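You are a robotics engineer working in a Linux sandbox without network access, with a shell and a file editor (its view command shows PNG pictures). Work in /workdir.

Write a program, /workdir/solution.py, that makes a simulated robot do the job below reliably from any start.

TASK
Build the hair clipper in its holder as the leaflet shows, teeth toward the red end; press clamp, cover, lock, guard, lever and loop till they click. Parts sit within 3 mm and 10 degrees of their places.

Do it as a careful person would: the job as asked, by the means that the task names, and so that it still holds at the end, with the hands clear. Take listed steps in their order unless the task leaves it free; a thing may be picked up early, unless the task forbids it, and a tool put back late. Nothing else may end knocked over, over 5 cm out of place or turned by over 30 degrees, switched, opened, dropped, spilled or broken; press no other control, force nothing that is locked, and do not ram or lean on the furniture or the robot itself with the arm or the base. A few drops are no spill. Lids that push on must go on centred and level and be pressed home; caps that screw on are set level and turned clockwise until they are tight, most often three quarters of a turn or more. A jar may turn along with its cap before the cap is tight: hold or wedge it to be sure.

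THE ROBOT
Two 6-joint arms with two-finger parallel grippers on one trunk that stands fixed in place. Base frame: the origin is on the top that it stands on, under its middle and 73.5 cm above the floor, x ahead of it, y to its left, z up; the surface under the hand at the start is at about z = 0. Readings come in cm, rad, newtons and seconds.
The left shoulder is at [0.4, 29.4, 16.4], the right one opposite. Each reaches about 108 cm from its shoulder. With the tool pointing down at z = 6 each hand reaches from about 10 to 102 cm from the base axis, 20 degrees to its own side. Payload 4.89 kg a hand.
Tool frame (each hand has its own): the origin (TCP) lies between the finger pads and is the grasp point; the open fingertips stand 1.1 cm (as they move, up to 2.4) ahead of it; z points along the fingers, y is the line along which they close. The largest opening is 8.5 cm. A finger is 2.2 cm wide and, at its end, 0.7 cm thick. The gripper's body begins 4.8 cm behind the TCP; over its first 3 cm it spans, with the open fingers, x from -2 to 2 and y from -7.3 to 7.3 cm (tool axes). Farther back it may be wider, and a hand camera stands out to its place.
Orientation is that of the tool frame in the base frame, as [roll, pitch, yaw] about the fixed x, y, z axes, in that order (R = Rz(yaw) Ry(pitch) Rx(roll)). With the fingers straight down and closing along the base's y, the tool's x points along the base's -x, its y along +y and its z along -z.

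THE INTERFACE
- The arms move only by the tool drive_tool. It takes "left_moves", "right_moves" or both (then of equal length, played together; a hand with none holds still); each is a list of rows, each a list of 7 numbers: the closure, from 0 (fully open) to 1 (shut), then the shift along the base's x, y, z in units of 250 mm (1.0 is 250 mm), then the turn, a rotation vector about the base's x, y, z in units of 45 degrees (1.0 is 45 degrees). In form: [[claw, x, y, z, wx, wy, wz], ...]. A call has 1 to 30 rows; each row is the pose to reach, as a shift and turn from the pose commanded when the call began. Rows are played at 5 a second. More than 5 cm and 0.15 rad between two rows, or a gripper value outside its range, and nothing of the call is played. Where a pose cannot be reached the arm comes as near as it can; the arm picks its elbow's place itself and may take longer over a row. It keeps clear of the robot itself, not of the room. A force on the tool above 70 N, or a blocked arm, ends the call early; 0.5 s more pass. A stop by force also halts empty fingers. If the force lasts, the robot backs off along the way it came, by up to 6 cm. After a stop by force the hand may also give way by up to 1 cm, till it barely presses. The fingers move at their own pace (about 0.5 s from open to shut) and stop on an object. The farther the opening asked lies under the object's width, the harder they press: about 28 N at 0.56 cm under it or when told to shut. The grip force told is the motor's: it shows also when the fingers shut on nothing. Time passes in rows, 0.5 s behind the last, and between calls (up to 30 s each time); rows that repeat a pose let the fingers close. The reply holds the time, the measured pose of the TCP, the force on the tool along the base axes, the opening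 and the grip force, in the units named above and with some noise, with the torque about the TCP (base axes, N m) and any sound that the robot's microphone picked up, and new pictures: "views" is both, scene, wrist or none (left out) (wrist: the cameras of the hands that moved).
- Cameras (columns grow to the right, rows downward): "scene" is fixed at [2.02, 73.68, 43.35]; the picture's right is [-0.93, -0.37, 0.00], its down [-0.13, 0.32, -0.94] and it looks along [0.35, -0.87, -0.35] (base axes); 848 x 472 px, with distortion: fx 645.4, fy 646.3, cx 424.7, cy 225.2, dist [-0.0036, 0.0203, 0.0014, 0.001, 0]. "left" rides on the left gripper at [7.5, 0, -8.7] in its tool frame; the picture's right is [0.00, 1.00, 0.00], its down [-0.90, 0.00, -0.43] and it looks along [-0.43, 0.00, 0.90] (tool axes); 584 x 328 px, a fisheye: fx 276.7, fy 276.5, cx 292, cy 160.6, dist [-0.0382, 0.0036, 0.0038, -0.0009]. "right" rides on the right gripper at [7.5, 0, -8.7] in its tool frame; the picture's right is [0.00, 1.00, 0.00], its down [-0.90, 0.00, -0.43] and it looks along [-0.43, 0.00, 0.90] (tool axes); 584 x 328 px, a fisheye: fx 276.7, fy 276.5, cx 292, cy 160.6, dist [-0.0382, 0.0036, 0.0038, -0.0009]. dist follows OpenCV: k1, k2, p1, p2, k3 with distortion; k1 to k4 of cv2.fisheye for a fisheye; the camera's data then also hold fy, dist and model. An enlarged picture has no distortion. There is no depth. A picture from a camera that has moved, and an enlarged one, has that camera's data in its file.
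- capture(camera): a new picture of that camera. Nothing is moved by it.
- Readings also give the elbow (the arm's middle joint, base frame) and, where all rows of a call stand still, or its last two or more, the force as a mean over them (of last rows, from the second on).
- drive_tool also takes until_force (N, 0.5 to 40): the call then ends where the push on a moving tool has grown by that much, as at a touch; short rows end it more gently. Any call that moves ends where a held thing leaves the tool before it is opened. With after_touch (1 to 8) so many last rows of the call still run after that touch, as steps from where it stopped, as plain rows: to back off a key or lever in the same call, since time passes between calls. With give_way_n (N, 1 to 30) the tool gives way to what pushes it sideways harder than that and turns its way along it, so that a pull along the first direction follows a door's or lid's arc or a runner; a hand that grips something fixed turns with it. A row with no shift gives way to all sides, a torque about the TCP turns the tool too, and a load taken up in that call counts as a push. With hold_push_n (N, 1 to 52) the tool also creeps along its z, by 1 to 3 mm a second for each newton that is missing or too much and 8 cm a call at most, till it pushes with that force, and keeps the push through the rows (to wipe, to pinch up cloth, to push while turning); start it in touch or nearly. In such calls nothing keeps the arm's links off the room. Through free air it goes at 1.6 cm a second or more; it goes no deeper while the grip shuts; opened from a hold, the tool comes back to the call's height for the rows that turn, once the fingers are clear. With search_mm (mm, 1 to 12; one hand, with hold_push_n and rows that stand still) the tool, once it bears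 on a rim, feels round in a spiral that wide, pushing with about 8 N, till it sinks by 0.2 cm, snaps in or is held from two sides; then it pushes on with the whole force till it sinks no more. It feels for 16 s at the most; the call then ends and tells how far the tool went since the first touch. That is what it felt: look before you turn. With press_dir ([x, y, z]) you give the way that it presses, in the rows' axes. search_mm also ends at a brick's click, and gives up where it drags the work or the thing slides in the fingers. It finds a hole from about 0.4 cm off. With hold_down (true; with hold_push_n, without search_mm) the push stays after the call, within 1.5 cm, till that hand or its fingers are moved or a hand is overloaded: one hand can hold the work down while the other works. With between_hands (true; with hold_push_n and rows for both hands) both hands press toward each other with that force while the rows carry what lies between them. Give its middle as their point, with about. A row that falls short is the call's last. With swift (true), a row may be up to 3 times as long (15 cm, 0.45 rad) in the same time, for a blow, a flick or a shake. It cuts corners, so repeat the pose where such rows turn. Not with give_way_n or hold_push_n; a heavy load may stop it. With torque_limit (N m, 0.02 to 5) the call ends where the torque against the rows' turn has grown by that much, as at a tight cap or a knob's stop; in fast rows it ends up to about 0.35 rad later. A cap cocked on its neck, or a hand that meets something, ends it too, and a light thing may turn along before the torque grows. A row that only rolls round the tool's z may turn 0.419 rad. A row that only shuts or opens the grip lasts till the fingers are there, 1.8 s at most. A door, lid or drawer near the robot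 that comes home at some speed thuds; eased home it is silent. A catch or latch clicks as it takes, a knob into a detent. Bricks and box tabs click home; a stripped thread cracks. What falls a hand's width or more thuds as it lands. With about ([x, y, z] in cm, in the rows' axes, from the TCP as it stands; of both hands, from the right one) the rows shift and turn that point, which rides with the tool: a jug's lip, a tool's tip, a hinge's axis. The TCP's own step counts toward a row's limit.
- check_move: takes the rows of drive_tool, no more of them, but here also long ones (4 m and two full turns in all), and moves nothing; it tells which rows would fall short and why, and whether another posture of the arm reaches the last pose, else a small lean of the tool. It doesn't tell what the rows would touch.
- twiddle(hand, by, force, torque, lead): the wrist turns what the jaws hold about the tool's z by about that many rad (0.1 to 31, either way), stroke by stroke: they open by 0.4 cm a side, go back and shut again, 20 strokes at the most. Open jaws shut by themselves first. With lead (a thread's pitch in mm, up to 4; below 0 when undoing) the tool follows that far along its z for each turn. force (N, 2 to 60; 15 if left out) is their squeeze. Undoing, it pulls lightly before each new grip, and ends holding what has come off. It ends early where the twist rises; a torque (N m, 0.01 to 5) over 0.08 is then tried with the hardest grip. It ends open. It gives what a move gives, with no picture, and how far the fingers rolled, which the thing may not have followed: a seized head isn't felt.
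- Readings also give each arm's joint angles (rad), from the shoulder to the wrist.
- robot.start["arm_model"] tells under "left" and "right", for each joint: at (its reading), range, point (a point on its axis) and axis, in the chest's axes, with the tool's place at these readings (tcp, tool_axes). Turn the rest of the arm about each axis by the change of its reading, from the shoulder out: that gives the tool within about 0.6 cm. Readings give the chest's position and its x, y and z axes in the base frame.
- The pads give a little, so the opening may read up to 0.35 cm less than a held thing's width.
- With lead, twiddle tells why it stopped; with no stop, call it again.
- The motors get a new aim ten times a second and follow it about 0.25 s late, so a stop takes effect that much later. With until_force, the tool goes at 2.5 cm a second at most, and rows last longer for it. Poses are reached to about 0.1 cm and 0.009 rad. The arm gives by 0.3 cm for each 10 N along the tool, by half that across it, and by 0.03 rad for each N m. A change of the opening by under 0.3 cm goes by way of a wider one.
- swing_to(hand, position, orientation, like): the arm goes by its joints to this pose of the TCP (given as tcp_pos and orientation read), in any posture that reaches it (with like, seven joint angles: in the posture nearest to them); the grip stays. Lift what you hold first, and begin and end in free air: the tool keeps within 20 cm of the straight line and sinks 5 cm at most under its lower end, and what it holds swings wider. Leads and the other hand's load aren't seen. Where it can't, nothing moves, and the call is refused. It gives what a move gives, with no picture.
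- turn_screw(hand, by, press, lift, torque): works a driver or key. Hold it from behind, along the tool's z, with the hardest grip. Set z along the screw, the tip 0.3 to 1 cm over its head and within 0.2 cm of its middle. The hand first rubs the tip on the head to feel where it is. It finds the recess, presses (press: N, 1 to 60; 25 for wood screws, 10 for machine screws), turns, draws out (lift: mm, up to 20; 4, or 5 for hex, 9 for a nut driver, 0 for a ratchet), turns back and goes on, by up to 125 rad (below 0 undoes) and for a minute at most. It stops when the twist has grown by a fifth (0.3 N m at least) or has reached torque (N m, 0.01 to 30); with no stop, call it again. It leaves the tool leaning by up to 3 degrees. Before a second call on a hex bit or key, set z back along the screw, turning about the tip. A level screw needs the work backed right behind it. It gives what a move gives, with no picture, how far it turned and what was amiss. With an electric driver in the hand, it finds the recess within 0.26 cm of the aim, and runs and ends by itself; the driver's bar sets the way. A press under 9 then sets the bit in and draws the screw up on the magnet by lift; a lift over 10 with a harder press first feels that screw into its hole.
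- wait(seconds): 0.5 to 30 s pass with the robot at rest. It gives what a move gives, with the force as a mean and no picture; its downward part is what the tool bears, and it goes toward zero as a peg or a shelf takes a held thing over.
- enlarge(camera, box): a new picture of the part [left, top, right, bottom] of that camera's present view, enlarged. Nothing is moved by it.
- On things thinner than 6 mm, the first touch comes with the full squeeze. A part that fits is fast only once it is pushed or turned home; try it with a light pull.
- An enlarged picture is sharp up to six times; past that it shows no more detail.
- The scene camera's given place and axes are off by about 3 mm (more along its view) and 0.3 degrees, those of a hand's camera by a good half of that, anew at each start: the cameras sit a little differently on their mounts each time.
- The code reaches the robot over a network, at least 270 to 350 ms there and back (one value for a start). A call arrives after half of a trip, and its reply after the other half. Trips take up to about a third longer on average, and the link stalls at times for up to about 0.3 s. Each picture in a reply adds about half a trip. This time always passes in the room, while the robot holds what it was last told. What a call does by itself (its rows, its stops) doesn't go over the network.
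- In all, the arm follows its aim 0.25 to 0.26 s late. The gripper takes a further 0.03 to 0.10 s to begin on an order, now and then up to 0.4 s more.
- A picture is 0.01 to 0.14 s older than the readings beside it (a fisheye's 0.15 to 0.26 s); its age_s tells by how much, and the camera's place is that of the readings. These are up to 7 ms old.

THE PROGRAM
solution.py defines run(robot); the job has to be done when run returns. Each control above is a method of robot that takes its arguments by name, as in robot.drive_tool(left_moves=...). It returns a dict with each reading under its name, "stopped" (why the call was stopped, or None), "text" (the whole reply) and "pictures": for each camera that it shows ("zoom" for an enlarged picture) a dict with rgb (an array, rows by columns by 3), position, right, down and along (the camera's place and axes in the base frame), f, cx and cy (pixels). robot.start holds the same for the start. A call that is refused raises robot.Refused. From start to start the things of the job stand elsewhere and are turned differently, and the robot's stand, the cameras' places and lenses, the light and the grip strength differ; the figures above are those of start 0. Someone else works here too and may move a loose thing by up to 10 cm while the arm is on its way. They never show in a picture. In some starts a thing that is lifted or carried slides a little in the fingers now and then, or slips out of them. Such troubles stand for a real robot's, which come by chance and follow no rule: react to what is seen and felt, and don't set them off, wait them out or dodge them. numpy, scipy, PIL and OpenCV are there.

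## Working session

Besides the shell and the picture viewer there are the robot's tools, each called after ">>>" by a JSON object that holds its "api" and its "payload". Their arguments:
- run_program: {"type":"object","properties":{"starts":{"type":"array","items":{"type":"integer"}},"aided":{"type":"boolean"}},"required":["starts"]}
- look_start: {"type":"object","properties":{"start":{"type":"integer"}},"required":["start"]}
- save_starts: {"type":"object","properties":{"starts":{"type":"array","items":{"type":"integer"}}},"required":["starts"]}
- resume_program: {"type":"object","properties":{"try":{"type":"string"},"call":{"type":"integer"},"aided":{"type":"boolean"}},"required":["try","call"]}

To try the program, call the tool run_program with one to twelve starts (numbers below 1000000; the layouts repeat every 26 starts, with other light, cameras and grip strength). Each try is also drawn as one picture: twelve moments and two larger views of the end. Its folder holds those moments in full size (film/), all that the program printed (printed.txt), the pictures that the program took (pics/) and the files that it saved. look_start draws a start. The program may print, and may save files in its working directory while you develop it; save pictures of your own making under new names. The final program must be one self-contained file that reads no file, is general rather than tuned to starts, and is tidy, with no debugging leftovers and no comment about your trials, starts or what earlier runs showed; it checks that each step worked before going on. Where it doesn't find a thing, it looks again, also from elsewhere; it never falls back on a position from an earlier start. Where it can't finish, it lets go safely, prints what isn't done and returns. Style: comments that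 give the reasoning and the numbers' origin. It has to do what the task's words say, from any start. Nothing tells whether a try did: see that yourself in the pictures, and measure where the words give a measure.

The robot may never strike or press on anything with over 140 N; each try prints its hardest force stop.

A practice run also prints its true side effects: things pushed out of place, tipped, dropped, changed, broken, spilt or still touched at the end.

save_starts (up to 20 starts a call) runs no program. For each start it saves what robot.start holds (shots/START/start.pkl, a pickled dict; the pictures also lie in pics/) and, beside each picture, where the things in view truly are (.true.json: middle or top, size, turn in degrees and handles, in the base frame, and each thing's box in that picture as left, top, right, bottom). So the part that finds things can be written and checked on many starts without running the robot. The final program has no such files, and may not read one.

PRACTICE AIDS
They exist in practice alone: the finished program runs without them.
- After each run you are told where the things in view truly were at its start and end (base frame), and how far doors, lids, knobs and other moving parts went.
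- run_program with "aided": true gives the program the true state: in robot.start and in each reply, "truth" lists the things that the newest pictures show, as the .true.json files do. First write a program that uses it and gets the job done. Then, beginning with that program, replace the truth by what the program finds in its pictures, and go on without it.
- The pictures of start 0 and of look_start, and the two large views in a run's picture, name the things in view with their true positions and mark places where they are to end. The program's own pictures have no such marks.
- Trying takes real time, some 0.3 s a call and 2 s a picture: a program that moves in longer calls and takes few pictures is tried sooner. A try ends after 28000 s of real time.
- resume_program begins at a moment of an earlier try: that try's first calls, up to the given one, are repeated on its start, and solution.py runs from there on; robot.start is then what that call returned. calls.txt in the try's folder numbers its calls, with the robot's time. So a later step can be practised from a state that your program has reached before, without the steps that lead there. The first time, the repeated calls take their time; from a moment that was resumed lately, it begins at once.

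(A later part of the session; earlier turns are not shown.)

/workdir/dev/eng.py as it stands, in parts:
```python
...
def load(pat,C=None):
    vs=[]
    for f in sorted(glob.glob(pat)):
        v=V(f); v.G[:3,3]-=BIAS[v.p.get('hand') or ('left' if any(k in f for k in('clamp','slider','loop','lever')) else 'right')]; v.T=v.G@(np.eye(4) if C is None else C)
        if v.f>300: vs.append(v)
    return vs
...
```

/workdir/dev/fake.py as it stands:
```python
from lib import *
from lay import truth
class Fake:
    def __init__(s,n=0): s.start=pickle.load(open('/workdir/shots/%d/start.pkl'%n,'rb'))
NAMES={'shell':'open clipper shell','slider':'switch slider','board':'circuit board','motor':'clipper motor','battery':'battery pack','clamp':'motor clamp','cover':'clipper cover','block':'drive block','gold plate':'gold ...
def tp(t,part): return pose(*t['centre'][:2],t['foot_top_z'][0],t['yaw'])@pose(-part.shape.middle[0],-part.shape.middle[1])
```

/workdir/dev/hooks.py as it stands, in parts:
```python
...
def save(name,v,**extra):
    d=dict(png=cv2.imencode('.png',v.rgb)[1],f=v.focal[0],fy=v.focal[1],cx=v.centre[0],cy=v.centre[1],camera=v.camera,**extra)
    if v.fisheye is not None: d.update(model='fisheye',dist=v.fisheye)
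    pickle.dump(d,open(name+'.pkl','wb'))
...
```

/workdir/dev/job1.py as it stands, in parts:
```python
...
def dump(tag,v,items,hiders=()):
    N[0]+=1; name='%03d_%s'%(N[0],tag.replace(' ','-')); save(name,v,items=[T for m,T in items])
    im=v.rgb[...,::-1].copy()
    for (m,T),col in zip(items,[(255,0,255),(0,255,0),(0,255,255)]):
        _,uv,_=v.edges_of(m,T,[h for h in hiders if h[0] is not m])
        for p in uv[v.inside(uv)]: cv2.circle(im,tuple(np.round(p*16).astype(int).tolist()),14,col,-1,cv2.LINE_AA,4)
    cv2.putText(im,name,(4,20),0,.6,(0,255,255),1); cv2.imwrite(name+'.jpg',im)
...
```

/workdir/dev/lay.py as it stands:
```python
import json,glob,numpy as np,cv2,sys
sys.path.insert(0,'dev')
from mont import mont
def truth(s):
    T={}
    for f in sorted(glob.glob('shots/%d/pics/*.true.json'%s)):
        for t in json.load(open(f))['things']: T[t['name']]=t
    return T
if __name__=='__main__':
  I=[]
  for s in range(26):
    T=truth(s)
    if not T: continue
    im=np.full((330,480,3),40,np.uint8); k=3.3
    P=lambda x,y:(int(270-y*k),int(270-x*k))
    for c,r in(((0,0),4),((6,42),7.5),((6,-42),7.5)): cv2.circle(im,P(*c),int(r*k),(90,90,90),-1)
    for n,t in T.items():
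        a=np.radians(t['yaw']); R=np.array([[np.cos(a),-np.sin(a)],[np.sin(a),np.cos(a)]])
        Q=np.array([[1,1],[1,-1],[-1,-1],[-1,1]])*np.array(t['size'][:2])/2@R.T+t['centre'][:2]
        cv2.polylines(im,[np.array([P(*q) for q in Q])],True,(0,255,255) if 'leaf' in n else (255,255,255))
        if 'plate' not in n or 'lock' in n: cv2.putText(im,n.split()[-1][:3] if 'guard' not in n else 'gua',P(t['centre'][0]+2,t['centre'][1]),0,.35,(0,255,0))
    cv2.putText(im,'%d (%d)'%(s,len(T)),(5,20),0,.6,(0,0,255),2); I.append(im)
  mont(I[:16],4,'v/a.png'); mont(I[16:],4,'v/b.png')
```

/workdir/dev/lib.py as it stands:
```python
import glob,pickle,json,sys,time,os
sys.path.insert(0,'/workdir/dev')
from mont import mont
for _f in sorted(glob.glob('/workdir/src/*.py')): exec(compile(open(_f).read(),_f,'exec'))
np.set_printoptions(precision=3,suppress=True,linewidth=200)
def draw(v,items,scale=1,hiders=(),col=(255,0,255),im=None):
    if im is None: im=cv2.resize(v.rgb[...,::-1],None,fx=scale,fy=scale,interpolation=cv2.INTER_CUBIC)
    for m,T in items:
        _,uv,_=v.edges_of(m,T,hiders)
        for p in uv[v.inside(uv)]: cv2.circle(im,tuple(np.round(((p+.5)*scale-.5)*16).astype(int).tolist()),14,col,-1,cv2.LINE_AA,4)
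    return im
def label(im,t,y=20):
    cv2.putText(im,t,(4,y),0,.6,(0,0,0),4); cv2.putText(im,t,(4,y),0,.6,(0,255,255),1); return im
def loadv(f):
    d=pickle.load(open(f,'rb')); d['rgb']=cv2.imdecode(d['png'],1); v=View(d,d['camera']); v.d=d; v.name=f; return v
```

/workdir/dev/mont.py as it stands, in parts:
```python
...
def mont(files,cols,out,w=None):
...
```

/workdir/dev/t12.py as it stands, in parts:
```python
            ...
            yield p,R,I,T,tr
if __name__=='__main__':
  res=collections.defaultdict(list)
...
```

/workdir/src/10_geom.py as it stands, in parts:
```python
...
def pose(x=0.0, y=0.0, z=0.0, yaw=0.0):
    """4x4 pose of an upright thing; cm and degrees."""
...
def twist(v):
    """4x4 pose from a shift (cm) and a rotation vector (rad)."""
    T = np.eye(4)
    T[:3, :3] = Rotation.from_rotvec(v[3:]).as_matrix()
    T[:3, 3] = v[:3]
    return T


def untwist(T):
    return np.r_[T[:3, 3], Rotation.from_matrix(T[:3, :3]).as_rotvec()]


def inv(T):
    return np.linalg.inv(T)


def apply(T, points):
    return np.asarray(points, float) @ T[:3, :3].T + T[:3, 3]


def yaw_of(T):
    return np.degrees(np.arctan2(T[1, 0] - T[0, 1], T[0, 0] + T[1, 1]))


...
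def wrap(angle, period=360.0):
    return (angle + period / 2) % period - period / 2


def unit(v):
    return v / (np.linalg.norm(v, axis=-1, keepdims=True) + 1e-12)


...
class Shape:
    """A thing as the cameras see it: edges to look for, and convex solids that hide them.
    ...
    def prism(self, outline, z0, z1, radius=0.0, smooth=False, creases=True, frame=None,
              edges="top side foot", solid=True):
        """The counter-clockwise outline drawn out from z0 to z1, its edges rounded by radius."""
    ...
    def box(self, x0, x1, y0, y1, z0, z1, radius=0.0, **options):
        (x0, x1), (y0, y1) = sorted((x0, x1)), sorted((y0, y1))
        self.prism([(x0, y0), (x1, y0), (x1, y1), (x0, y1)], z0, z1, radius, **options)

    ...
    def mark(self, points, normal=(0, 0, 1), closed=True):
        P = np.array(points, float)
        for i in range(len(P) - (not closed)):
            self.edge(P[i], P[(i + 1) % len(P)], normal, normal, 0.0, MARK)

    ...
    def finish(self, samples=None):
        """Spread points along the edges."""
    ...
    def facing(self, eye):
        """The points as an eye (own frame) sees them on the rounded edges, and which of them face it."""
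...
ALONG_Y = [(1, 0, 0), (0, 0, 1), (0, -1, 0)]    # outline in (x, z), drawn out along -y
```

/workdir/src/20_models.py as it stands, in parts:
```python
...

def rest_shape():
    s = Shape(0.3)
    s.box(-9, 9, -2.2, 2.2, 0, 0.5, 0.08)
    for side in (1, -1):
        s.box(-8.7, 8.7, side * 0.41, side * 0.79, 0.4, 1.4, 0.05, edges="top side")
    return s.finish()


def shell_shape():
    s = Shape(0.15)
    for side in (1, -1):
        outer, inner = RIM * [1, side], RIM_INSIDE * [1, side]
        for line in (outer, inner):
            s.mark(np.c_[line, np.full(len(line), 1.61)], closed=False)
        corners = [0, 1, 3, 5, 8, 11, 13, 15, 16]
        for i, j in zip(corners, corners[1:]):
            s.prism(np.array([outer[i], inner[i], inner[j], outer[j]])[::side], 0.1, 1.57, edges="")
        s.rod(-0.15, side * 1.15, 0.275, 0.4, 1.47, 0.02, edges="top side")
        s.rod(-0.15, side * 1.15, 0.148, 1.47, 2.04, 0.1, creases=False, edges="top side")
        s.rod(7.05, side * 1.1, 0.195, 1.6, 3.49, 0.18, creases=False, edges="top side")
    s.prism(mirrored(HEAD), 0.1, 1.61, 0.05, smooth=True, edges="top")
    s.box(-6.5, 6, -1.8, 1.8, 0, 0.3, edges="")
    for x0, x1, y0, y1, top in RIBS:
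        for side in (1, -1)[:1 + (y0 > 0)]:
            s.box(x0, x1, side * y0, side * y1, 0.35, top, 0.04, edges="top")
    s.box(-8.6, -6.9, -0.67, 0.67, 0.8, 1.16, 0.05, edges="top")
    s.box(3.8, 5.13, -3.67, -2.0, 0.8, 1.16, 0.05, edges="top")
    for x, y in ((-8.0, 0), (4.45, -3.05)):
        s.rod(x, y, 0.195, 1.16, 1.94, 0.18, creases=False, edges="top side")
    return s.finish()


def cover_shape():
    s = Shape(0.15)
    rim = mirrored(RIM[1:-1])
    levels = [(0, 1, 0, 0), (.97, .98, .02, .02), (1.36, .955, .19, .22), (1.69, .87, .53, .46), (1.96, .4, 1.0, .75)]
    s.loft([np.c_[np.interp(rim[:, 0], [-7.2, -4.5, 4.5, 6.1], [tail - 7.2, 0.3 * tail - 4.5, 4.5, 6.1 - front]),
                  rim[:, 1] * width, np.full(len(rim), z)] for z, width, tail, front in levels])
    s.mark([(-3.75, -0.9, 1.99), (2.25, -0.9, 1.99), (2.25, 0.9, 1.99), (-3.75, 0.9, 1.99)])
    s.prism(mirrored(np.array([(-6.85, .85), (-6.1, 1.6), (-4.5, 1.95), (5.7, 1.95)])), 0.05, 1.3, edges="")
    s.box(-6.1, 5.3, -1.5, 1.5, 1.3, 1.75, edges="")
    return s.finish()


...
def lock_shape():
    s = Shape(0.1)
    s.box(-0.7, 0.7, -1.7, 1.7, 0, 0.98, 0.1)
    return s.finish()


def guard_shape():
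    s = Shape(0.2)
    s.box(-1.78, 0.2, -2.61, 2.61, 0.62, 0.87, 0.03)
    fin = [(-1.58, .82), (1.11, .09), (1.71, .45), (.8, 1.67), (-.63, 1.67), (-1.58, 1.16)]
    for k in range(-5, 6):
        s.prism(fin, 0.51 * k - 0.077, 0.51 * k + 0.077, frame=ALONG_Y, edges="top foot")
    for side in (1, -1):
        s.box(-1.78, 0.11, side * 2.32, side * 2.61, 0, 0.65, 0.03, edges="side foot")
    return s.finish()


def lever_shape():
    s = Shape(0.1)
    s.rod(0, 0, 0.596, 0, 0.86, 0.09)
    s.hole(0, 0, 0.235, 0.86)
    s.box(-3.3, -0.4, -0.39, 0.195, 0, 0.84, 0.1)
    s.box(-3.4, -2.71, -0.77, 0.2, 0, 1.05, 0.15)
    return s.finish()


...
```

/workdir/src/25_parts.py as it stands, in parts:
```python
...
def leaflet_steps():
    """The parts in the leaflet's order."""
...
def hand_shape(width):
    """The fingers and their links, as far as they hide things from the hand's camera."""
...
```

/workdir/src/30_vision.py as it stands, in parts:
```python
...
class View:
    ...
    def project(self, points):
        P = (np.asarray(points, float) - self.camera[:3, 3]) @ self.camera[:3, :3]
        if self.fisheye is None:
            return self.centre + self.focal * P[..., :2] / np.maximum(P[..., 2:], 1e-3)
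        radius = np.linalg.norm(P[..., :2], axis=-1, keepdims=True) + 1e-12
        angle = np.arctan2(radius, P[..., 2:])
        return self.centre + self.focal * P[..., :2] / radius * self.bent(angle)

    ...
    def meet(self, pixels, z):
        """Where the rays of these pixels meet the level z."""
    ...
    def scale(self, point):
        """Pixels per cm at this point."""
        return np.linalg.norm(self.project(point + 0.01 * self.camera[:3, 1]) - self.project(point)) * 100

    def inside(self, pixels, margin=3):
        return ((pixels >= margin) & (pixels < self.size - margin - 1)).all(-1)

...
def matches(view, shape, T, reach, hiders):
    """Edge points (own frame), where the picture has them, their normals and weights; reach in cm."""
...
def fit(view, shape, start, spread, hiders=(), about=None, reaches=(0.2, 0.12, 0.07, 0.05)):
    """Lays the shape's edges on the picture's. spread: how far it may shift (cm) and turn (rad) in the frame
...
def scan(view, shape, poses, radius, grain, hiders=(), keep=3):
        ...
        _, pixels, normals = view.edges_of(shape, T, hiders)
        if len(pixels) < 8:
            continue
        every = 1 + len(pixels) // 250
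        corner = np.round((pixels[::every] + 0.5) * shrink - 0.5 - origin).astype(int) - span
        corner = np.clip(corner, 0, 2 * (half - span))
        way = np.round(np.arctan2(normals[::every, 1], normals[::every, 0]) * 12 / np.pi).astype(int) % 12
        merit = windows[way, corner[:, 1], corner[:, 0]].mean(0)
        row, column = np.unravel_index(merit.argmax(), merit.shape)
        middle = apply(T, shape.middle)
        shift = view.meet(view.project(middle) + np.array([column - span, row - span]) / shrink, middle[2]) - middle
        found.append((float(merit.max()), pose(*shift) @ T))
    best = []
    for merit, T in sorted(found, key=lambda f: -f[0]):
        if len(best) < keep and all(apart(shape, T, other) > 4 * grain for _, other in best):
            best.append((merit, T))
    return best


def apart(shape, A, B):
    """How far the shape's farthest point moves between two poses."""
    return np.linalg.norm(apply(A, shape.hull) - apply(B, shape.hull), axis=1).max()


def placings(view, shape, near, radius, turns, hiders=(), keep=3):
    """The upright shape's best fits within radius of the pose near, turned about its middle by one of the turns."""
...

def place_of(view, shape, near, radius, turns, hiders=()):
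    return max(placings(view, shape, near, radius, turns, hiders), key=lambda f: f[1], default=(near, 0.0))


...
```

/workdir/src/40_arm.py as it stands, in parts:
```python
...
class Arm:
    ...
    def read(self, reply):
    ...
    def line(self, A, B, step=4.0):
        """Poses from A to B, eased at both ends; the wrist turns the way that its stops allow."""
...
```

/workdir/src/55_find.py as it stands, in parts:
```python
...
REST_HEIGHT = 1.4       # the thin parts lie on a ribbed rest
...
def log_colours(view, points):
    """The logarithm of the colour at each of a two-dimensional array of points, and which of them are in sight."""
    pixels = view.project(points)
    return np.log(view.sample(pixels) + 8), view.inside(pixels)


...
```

View /workdir/v/a.png

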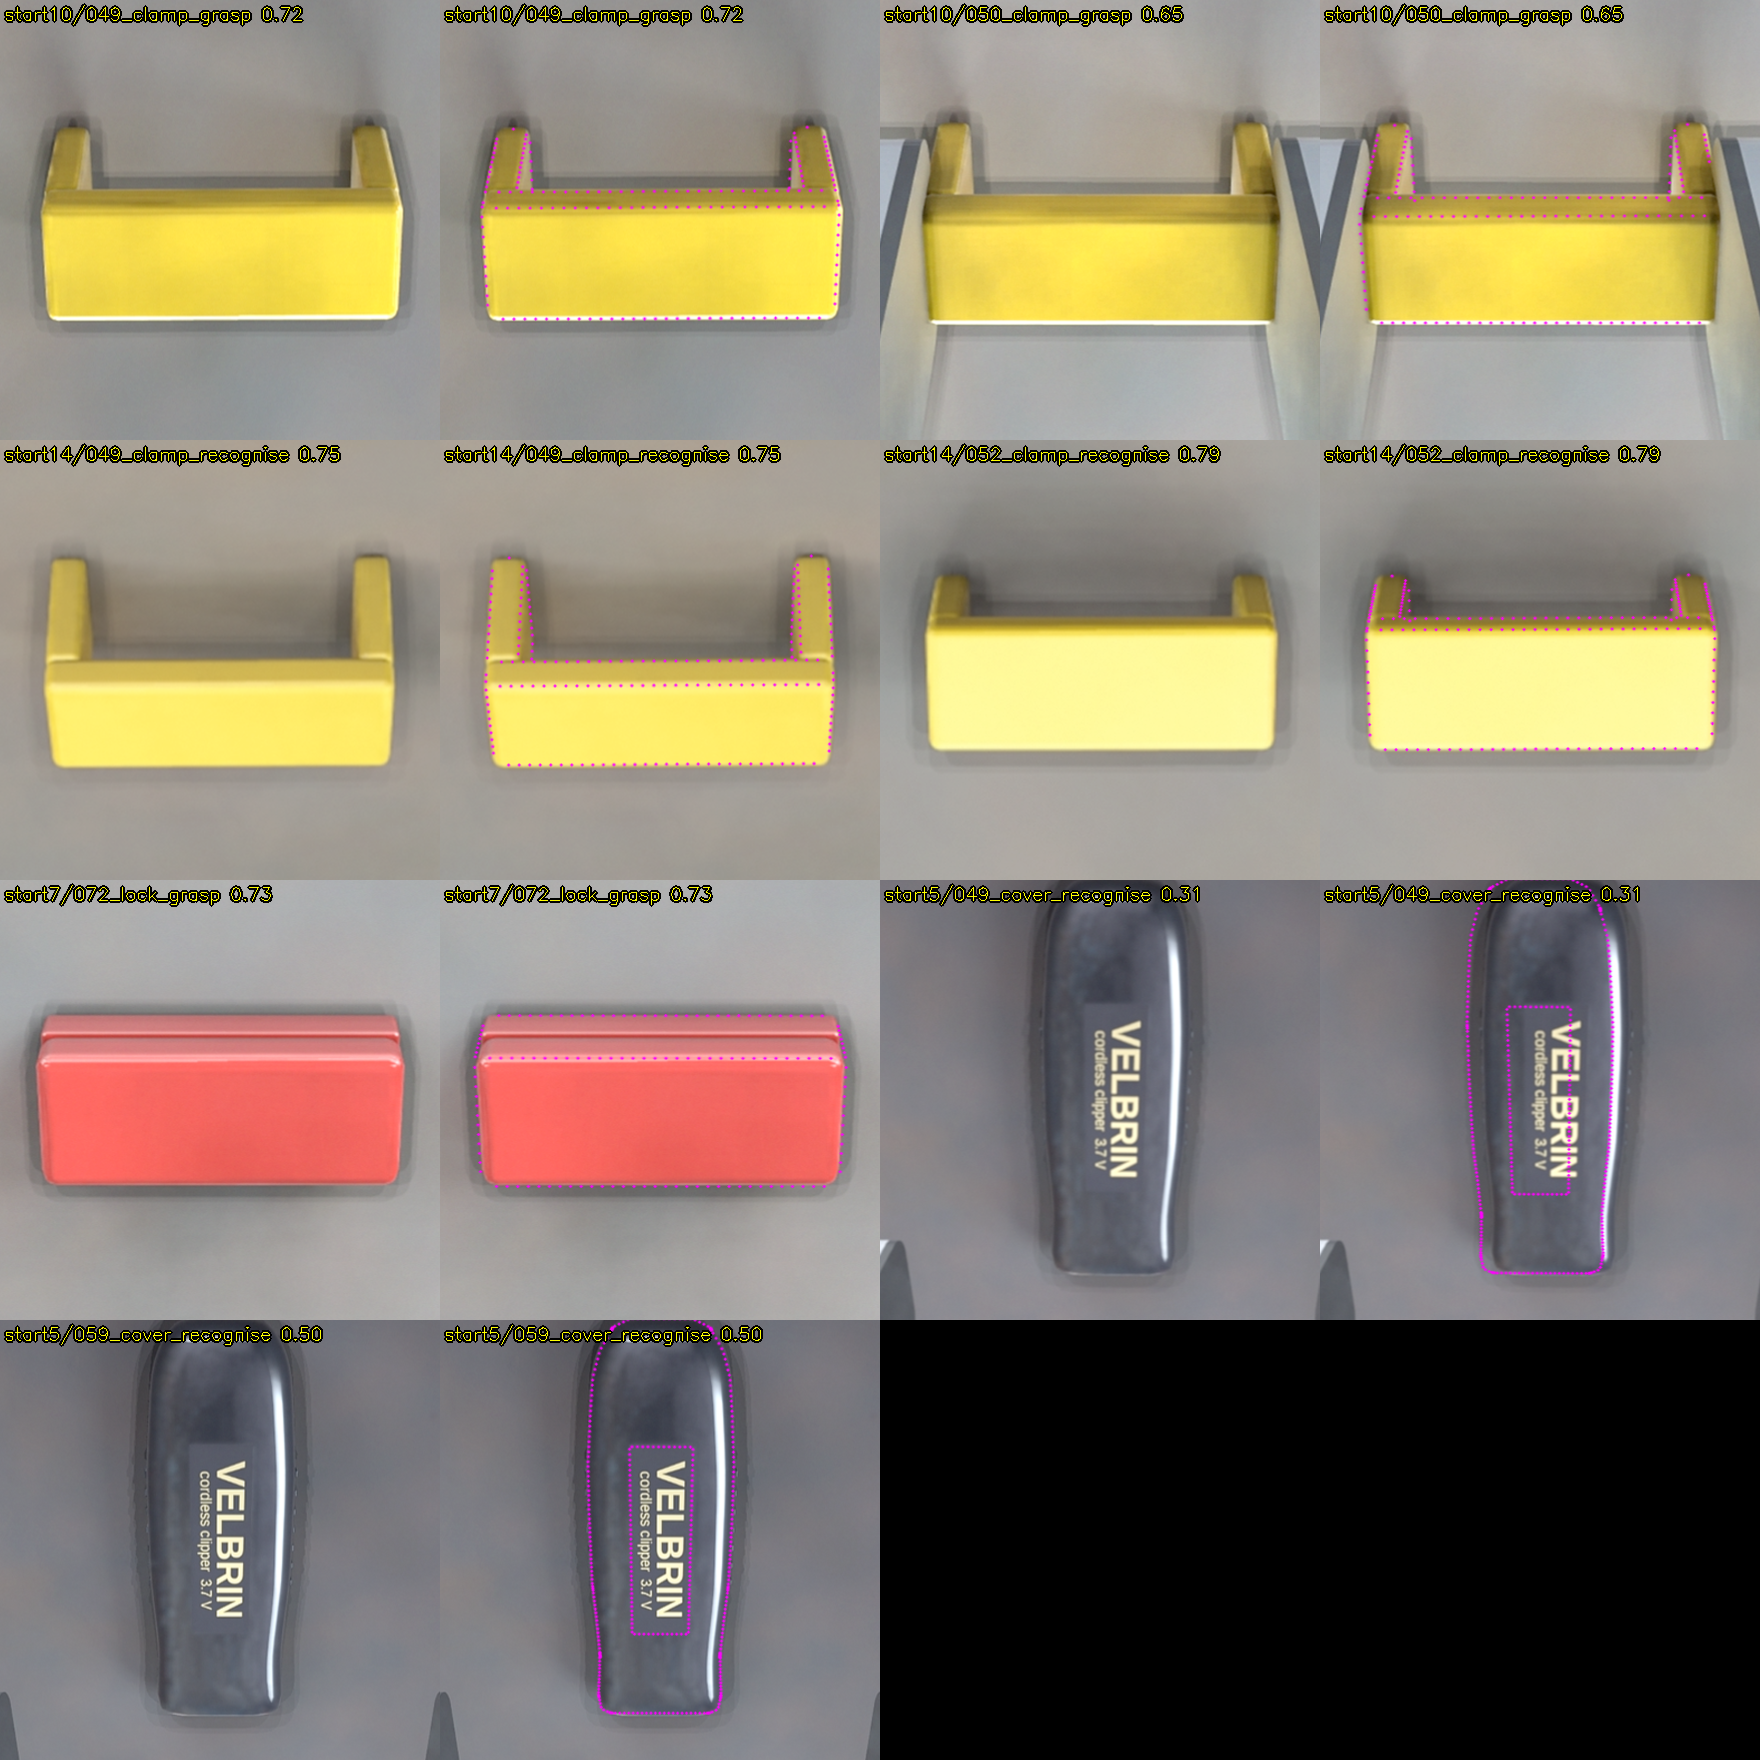

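```bash
cd /workdir && cat > dev/fit_guard.py <<'E'
from fake import *
def guard(p,samples=None):
    s = Shape(0.2)
    s.box(p['b0'],p['b1'],-p['w'],p['w'],p['z0'],p['z1'],p['r'])
    fin=[(p['x%d'%i],p['h%d'%i]) for i in range(6)]
    for k in range(-5,6): s.prism(fin,p['p']*k-p['t'],p['p']*k+p['t'],frame=ALONG_Y)
    for side in (1,-1): s.box(p['a0'],p['a1'],side*p['wi'],side*p['wo'],0,p['z0']+.03,p['r'],edges="side foot")
    return s.finish(samples)
par=dict(b0=-1.78,b1=-.55,w=2.61,z0=.62,z1=.87,r=.06,p=.51,t=.077,a0=-1.78,a1=.11,wi=2.32,wo=2.61)
for i,(x,h) in enumerate([(-1.58,.82),(1.11,.09),(1.71,.45),(.8,1.67),(-.63,1.67),(-1.58,1.16)]): par['x%d'%i],par['h%d'%i]=x,h
if len(sys.argv)>1: par=pickle.load(open('dev/guard.par','rb'))
part=[p for p in leaflet_steps() if p.name=='guard'][0]
V=[]
for f in sorted(glob.glob('runs/01[79]_start*/[0-9]*_guard_[rg]*.pkl')):
    v=loadv(f); t=v.d['truth'][NAMES['guard']]
    if t['tilt']>1: continue
    v.hid=[(hand_shape(v.d['width']),v.d['hand'])]; v.T0=tp(t,part); v.T=fit(v,guard(par),v.T0,[.1,.1,0,0,0,.02],v.hid)[0]; V.append(v)
print(len(V))
keys=[k for k in par if k not in('r',)]
for it,reach in enumerate((.2,.2,.15,.12,.1,.08,.06,.05)):
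    S=guard(par); A=np.zeros((len(keys),)*2); b=np.zeros(len(keys)); qs=[]
    SS=[guard({**par,k:par[k]+1e-3},S.samples) for k in keys]
    for v in V:
        v.T,q=fit(v,S,v.T,[.1,.1,0,0,0,.02],v.hid,reaches=(.1,.07,.05)); qs.append(q)
        eye=apply(inv(v.T),v.camera[:3,3]); pts,face=S.facing(eye)
        points,pix,nor,w=matches(v,S,v.T,reach,v.hid)
        idx=np.array([np.argmin(np.abs(pts-p).sum(1)) for p in points]); sc=v.scale(v.T[:3,3])
        res=lambda P,T=v.T:((v.project(apply(T,P))-pix)*nor).sum(1)/sc
        r=res(pts[idx]); J=np.array([(res(s.facing(eye)[0][idx])-r)/1e-3 for s in SS]).T
        Jp=np.array([(res(pts[idx],v.T@twist(1e-3*np.eye(6)[k]))-r)/1e-3 for k in(0,1,5)]).T
        w=w/(1+(r/(.4*reach))**2)/.06**2
        App=Jp.T@(Jp*w[:,None])+np.diag([100,100,1e3]); Ap=J.T@(Jp*w[:,None]); e=untwist(inv(v.T0)@v.T)[[0,1,5]]*[100,100,0]
        A+=J.T@(J*w[:,None])-Ap@np.linalg.solve(App,Ap.T); b+=J.T@(w*r)-Ap@np.linalg.solve(App,Jp.T@(w*r)+e)
    d=-np.linalg.solve(A+np.eye(len(keys))*200,b)
    for k,x in zip(keys,d): par[k]+=x
    e=np.array([untwist(inv(v.T0)@v.T)[:2] for v in V]); print('q %.3f'%np.mean(qs),e.mean(0),e.std(0))
print({k:round(float(x),3) for k,x in par.items()}); pickle.dump(par,open('dev/guard.par','wb'))
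S=guard(par); ims=[]
for v in V[::max(1,len(V)//8)][:8]:
    c=v.project(apply(v.T,S.middle)); r=int(v.scale(apply(v.T,S.middle))*3.1); k=500/(2*r)
    g=lambda im:(255*np.clip(im/max(60,np.percentile(im,99)),0,1)**.7).astype(np.uint8)
    im=draw(v,[(S,v.T)],k,v.hid,im=cv2.resize(g(v.rgb[...,::-1].astype(float)),None,fx=k,fy=k,interpolation=cv2.INTER_CUBIC))
    ims.append(cv2.warpAffine(im,np.c_[np.eye(2),-(c-r)*k-[0,60]],(500,380)))
mont(ims,4,'v/a.png')
E
python3 dev/fit_guard.py
cat > dev/t14.py <<'E'
from fake import *
part=[p for p in leaflet_steps() if p.name=='cover'][0]; acc=[]
for f in sorted(glob.glob('runs/01[79]_start*/[0-9]*_cover_grasp.pkl')):
    v=loadv(f); T,q=[i for i in v.d['items'] if i[0]=='cover'][0][1:]
    if q<.55: continue
    g=np.mgrid[1.2:-1.2:-.005,-4:2.6:.005]; P=np.dstack([g[1],g[0],np.full(g[0].shape,1.99)])
    px=v.project(apply(T,P)).astype(np.float32); im=cv2.remap(v.rgb[...,1].astype(np.float32),px[...,0],px[...,1],cv2.INTER_CUBIC)
    if v.inside(px).all(): acc.append((im-np.percentile(im,30))/(np.percentile(im,97)-np.percentile(im,30)))
ref=acc[0]; sh=[cv2.phaseCorrelate(ref.astype(np.float32),a.astype(np.float32))[0] for a in acc]; m=np.median(sh,0); print(len(acc),np.std(sh,0)*.005)
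M=np.median([cv2.warpAffine(a.astype(np.float32),np.c_[np.eye(2),m-np.array(s)],a.shape[::-1]) for a,s in zip(acc,sh)],0)
im=cv2.cvtColor((np.clip(M*.8+.15,0,1)*255).astype(np.uint8),cv2.COLOR_GRAY2BGR)
for x in np.arange(-4,2.6,.5): u=int((x+4)/.005); cv2.line(im,(u,0),(u,25),(0,0,255)); label(im,'',0); cv2.putText(im,'%.1f'%x,(u,40),0,.5,(0,255,255))
for y in np.arange(-1,1.1,.5): u=int((1.2-y)/.005); cv2.line(im,(0,u),(25,u),(0,0,255)); cv2.putText(im,'%.1f'%y,(28,u),0,.5,(0,255,255))
cv2.imwrite('v/b.png',im); np.save('v/label.npy',M)
E
python3 dev/t14.py
```

```text
27
q 0.596 [ 0.054 -0.011] [0.081 0.037]
q 0.637 [ 0.026 -0.011] [0.084 0.037]
q 0.676 [ 0.008 -0.011] [0.087 0.037]
q 0.690 [ 0.002 -0.011] [0.077 0.037]
q 0.678 [ 0.004 -0.01 ] [0.069 0.037]
q 0.680 [ 0.005 -0.01 ] [0.065 0.037]
q 0.682 [ 0.005 -0.01 ] [0.062 0.037]
q 0.684 [ 0.004 -0.01 ] [0.058 0.037]
{'b0': -1.791, 'b1': -0.488, 'w': 2.652, 'z0': 1.069, 'z1': 1.099, 'r': 0.06, 'p': 0.51, 't': 0.082, 'a0': -1.794, 'a1': 0.203, 'wi': 2.299, 'wo': 2.636, 'x0': -1.11, 'h0': 1.379, 'x1': 0.82, 'h1': 0.834, 'x2': 1.716, 'h2': 0.615, 'x3': 0.918, 'h3': 1.677, 'x4': -0.483, 'h4': 1.716, 'x5': -1.653, 'h5': 1.195}
21 [0.059 0.006]
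```

View /workdir/v/a.png

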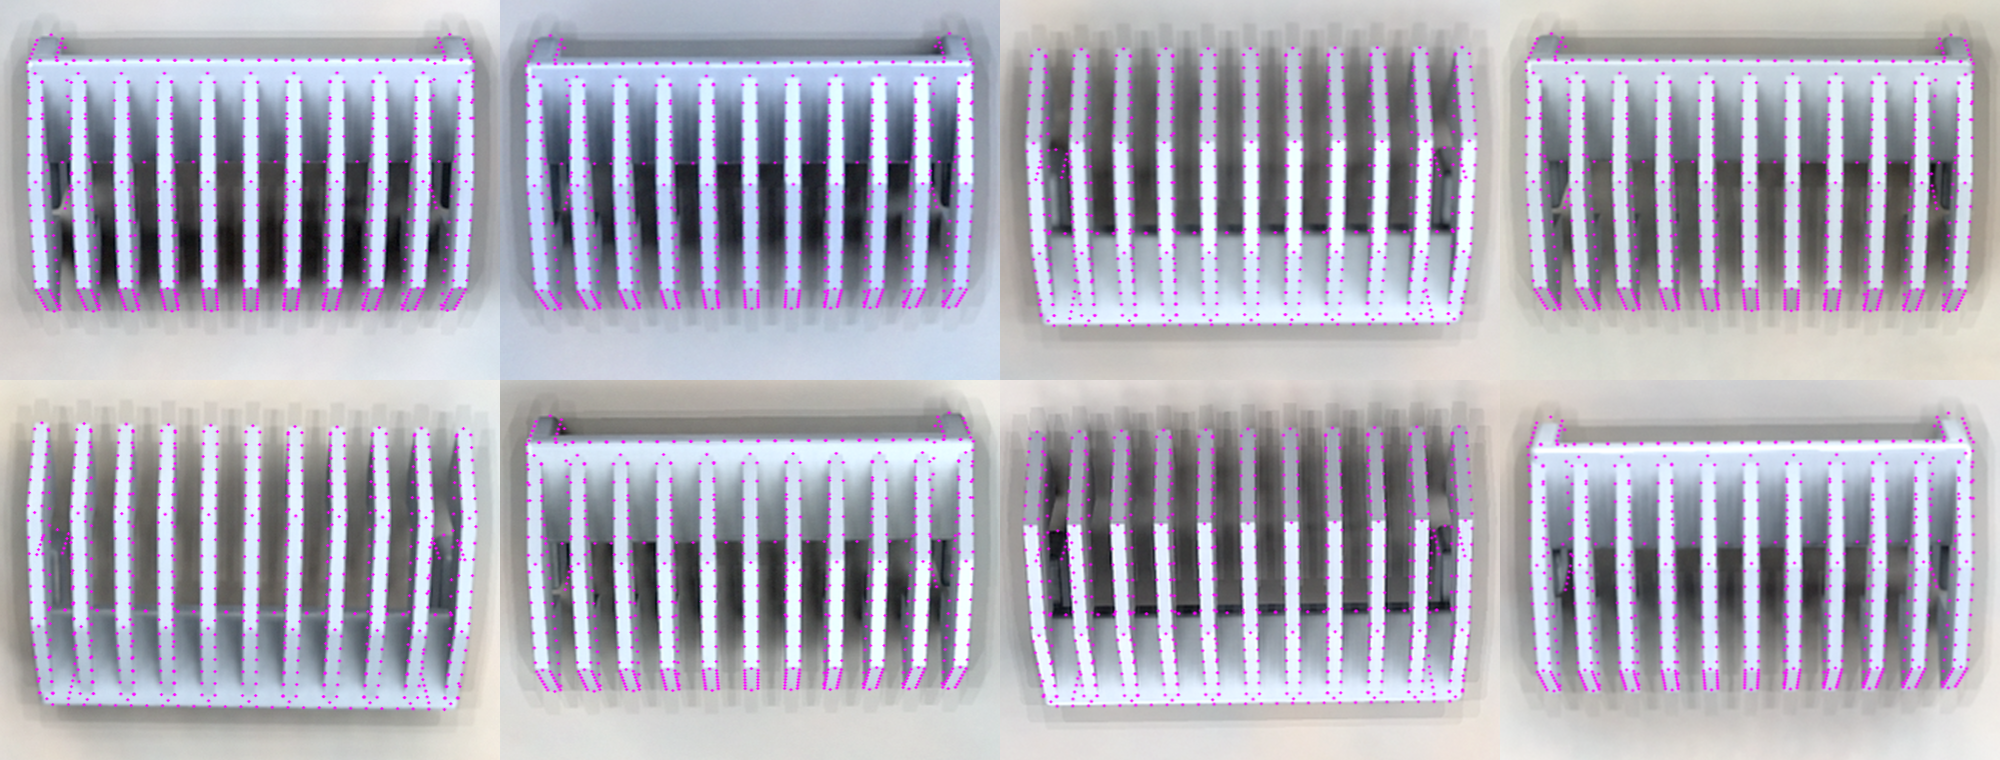

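View /workdir/v/b.png

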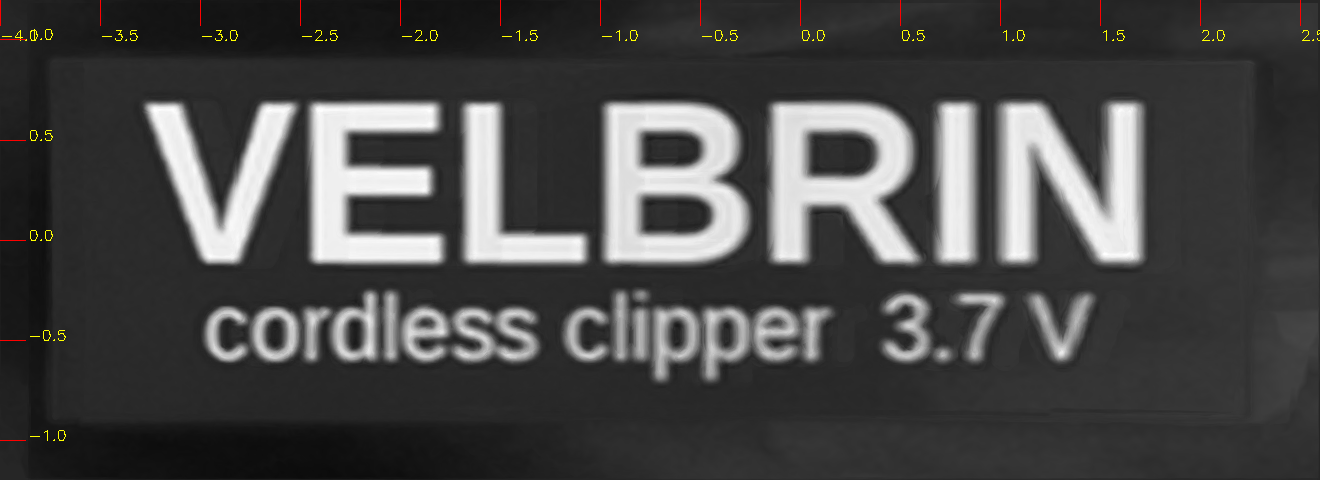

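```bash
cd /workdir && python3 - <<'E'
import re
p='src/20_models.py'; s=open(p).read()
a=s.index('def guard_shape'); b=s.index('def lever_shape')
s=s[:a]+'''def guard_shape():
    s = Shape(0.2)
    s.box(-1.79, -0.49, -2.64, 2.64, 0.8, 1.1, 0.06, edges="top side")
    ridge = [(1.72, 0.61), (0.92, 1.68), (-0.48, 1.71), (-1.65, 1.2)]
    for y in 0.51 * np.arange(-5, 6):
        s.prism(ridge + [(-1.65, 0.9), (1.1, 0.1)], y - 0.08, y + 0.08, frame=ALONG_Y, edges="")
        for (x0, z0), (x1, z1) in zip(ridge, ridge[1:]):
            s.mark([(x0, y - 0.08, z0), (x1, y - 0.08, z1), (x1, y + 0.08, z1), (x0, y + 0.08, z0)],
                   unit(np.array([z1 - z0, 0, x0 - x1])))
    for side in (1, -1):
        s.box(-1.79, 0.2, side * 2.32, side * 2.64, 0, 1.0, 0.06, edges="side foot")
    return s.finish()


'''+s[b:]
s=s.replace('''    s.box(-0.7, 0.7, -1.7, 1.7, 0, 0.98, 0.1)
''','''    s.box(-0.7, 0.7, -1.7, 1.7, 0, 0.98, 0.1)
    for side in (1, -1):    # the seam between its two halves
        s.mark([(side * 0.69, -1.6, 0.5), (side * 0.69, 1.6, 0.5)], (side, 0, 0), closed=False)
        s.mark([(-0.6, side * 1.69, 0.5), (0.6, side * 1.69, 0.5)], (0, side, 0), closed=False)
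''')
s=s.replace('''    s.mark([(-3.75, -0.9, 1.99), (2.25, -0.9, 1.99), (2.25, 0.9, 1.99), (-3.75, 0.9, 1.99)])
''','''    # Its outline is dark on dark, so the label and the straight strokes of the maker's name count too.
    marks = [[(-3.75, -.9), (2.25, -.9), (2.25, .9), (-3.75, .9)],
             [(-3.27, .69), (-2.99, -.11), (-2.8, -.11), (-2.52, .69), (-2.69, .69), (-2.9, .04), (-3.09, .69)]]
    marks += [[(x, -.11), (x + .17, -.11), (x + .17, .69), (x, .69)] for x in (-2.45, -1.68, -.98, -.15, .7, 1.0, 1.54)]
    marks += [[(x, y), (x + .45, y), (x + .45, y + .14), (x, y + .14)]
              for x, y in ((-2.28, -.11), (-2.28, .23), (-2.28, .55), (-1.51, -.11))]
    for outline in marks:
        s.mark(np.c_[outline, np.full(len(outline), 1.99)])
''')
a=s.index('def rest_shape'); b=s.index('def shell_shape')
open('dev/rest_shape.txt','w').write(s[a:b])
open(p,'w').write(s)
p='src/30_vision.py'; s=open(p).read()
old=s[s.index("        row, column = np.unravel_index(merit.argmax()"):s.index("    best = []")]
new='''        # Shadows, highlights and evenly spaced teeth give side peaks, and the true one need not be the highest.
        peaks = np.argwhere(merit == cv2.dilate(merit, np.ones((5, 5))))
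        middle = apply(T, shape.middle)
        for peak in peaks[np.argsort(-merit[tuple(peaks.T)])[:3]]:
            shift = view.meet(view.project(middle) + (peak[::-1] - span) / shrink, middle[2]) - middle
            found.append((float(merit[tuple(peak)]), pose(*shift) @ T))
'''
s=s.replace(old,new)
s=s.replace("apart(shape, T, other) > 4 * grain","apart(shape, T, other) > 3.5 * grain")
s=s.replace('''def place_of(view, shape, near, radius, turns, hiders=()):
    return max(placings(view, shape, near, radius, turns, hiders), key''','''def place_of(view, shape, near, radius, turns, hiders=()):
    return max(placings(view, shape, near, radius, turns, hiders, 5), key''')
open(p,'w').write(s)
E
cat > dev/t15.py <<'E'
from fake import *
import re,collections,multiprocessing as mp
P={p.name.replace(' ','-'):p for p in leaflet_steps()}
def one(f):
    p=P[f.split('/')[-1].split('_')[1]]; v=loadv(f); t=v.d['truth'].get(NAMES[p.name])
    if t is None or t['tilt']>2: return None
    T0=tp(t,p); T0[2,3]=REST_HEIGHT*(T0[2,3]>1); hid=[(hand_shape(v.d['width']),v.d['hand'])]
    if not v.inside(v.project(apply(T0,p.shape.hull))).all(): 
        c=v.meet(v.size/2,T0[2,3]+p.shape.middle[2]); 
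        if v.inside(v.project(apply(T0,p.shape.hull))).any(): return None
        T,q=place_of(v,p.shape,pose(*(c[:2]-p.shape.middle[:2]),T0[2,3]),2,np.arange(0,360,4.),hid); return p.name,f,'absent',q
    t0=time.time(); T,q=place_of(v,p.shape,pose(.4,-.3)@T0,2,np.arange(0,360,4.),hid); t0=time.time()-t0
    own=pose(*p.shape.middle[:2]); F,qf=place_of(v,p.shape,T0@own@pose(yaw=180)@inv(own),.5,[-4,0,4],hid)
    e=inv(T0)[:3,:3]@(apply(T,p.shape.middle)-apply(T0,p.shape.middle))
    return p.name,f,'ok',q,qf,*e[:2],wrap(yaw_of(T)-yaw_of(T0),360/p.fold),t0
if __name__=='__main__':
  fs=sorted(glob.glob('runs/%s/[0-9]*_%s_recognise.pkl'%(sys.argv[1],sys.argv[2] if len(sys.argv)>2 else '*')))
  R=collections.defaultdict(list)
  for r in mp.Pool(2).map(one,fs):
    if r is None: continue
    if r[2]=='absent': print(r[1][5:],'absent q %.2f'%r[3]); continue
    R[r[0]].append(r[3:])
    if max(abs(r[5]),abs(r[6]))>.2 or abs(r[7])>3 or r[3]<.5: print(r[1][5:],np.round(r[3:],2))
  for n,r in R.items():
    r=np.array(r); print(n.ljust(12),len(r),'q min %.2f med %.2f'%(r[:,0].min(),np.median(r[:,0])),'flip margin min %.2f med %.2f'%((r[:,0]-r[:,1]).min(),np.median(r[:,0]-r[:,1])),'err',r[:,2:4].mean(0).round(2),r[:,2:4].std(0).round(2),'t %.1f'%r[:,5].mean())
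E
OMP_NUM_THREADS=1 python3 dev/t15.py '01[79]_start*'
```

```text
019_start11/026_slider_recognise.pkl absent q 0.05
019_start13/074_guard_recognise.pkl [ 0.67  0.58 -0.01 -0.51  0.16  1.15]
019_start16/026_slider_recognise.pkl absent q 0.01
019_start6/039_battery_recognise.pkl [   0.78    0.78    0.11    0.03 -179.59    0.3 ]
019_start6/049_cover_recognise.pkl [ 0.46  0.16  0.04 -0.03 -0.49  0.57]
shell        17 q min 0.54 med 0.72 flip margin min 0.34 med 0.56 err [0.05 0.01] [0.05 0.04] t 3.1
slider       19 q min 0.72 med 0.81 flip margin min -0.00 med 0.00 err [ 0.02 -0.01] [0.05 0.05] t 0.3
board        21 q min 0.67 med 0.77 flip margin min 0.33 med 0.40 err [0.07 0.02] [0.05 0.04] t 0.4
motor        22 q min 0.66 med 0.80 flip margin min 0.18 med 0.23 err [0.03 0.  ] [0.05 0.04] t 0.3
battery      19 q min 0.64 med 0.74 flip margin min 0.00 med 0.19 err [0.03 0.01] [0.05 0.03] t 0.3
clamp        17 q min 0.75 med 0.81 flip margin min -0.00 med 0.00 err [-0.01  0.  ] [0.06 0.04] t 0.3
cover        15 q min 0.46 med 0.68 flip margin min 0.25 med 0.40 err [ 0.02 -0.01] [0.05 0.04] t 0.7
block        19 q min 0.85 med 0.91 flip margin min 0.16 med 0.18 err [0.02 0.03] [0.04 0.06] t 0.3
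gold plate   13 q min 0.74 med 0.84 flip margin min 0.09 med 0.18 err [0.06 0.02] [0.04 0.04] t 0.3
steel plate  19 q min 0.78 med 0.84 flip margin min 0.13 med 0.15 err [0.02 0.03] [0.05 0.04] t 0.4
lock         18 q min 0.58 med 0.79 flip margin min -0.02 med 0.00 err [-0.01 -0.  ] [0.07 0.05] t 0.4
guard        9 q min 0.67 med 0.79 flip margin min 0.09 med 0.18 err [ 0.   -0.07] [0.04 0.16] t 1.1
lever        9 q min 0.75 med 0.80 flip margin min 0.39 med 0.41 err [0.   0.05] [0.04 0.07] t 0.3
loop         16 q min 0.69 med 0.74 flip margin min 0.47 med 0.52 err [ 0.03 -0.02] [0.05 0.06] t 0.4
```

```bash
cd /workdir && cat > dev/t16.py <<'E'
from fake import *
P={p.name.replace(' ','-'):p for p in leaflet_steps()}
v=loadv('runs/019_start13/074_guard_recognise.pkl'); p=P['guard']; T0=tp(v.d['truth'][NAMES['guard']],p); hid=[(hand_shape(v.d['width']),v.d['hand'])]
for T,q in placings(v,p.shape,pose(.4,-.3)@T0,2,np.arange(0,360,4.),hid,5): print(untwist(inv(T0)@T).round(2),round(q,2))
print(fit(v,p.shape,T0,[.3,.3,0,0,0,.1],hid)[1])
ims=[]
for f in sorted(glob.glob('runs/01[79]_start*/*_battery_recognise.pkl'))[::3]+['runs/019_start6/039_battery_recognise.pkl']:
    v=loadv(f); p=P['battery']; T0=tp(v.d['truth'][NAMES['battery']],p); c=v.project(apply(T0,p.shape.middle)); r=int(v.scale(T0[:3,3])*3.2); k=300/(2*r)
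    ims.append(cv2.warpAffine(cv2.resize(v.rgb[...,::-1],None,fx=k,fy=k),np.c_[np.eye(2),-(c-r)*k],(300,300)))
mont(ims,8,'v/a.png')
for f in sorted(glob.glob('runs/01[79]_start*/*_battery_recognise.pkl')):
    v=loadv(f); t=v.d['truth'][NAMES['battery']]; T0=tp(t,p)
    if t['tilt']>2: continue
    c,_=log_colours(v,np.array([apply(T0,[(s*x,y,1.92) for x in(1.95,2.1,2.25) for y in(-.4,0,.4)]) for s in(1,-1)])); print((c[...,0]-c[...,2]).mean(1).round(2),end=' ')
E
python3 dev/t16.py
```

```text
[-0.24  0.51  0.    0.    0.    0.  ] 0.53
[-0.28  0.    0.    0.    0.    0.  ] 0.58
[-0.2   0.51  0.   -0.   -0.   -3.14] 0.55
[-0.28 -0.51  0.    0.    0.   -0.  ] 0.53
[-0.01 -0.51  0.    0.    0.    0.  ] 0.67
0.7561688093468597
[ 0.55 -1.6 ] [ 0.58 -1.38] [ 0.59 -0.84] [ 0.6  -1.11] [ 0.67 -1.07] [ 0.68 -0.94] [ 0.67 -1.27] [ 0.8  -1.29] [ 0.73 -1.76] [ 0.72 -1.48] [ 0.31 -1.66] [ 0.62 -0.82] [ 0.41 -1.73] [ 0.46 -1.53] [ 0.7  -1.38] [ 0.66 -0.7 ] [ 0.7  -1.23] [ 0.27 -1.22] [-0.68 -1.32] [ 0.56 -1.21] [ 0.69 -1.46] 
```

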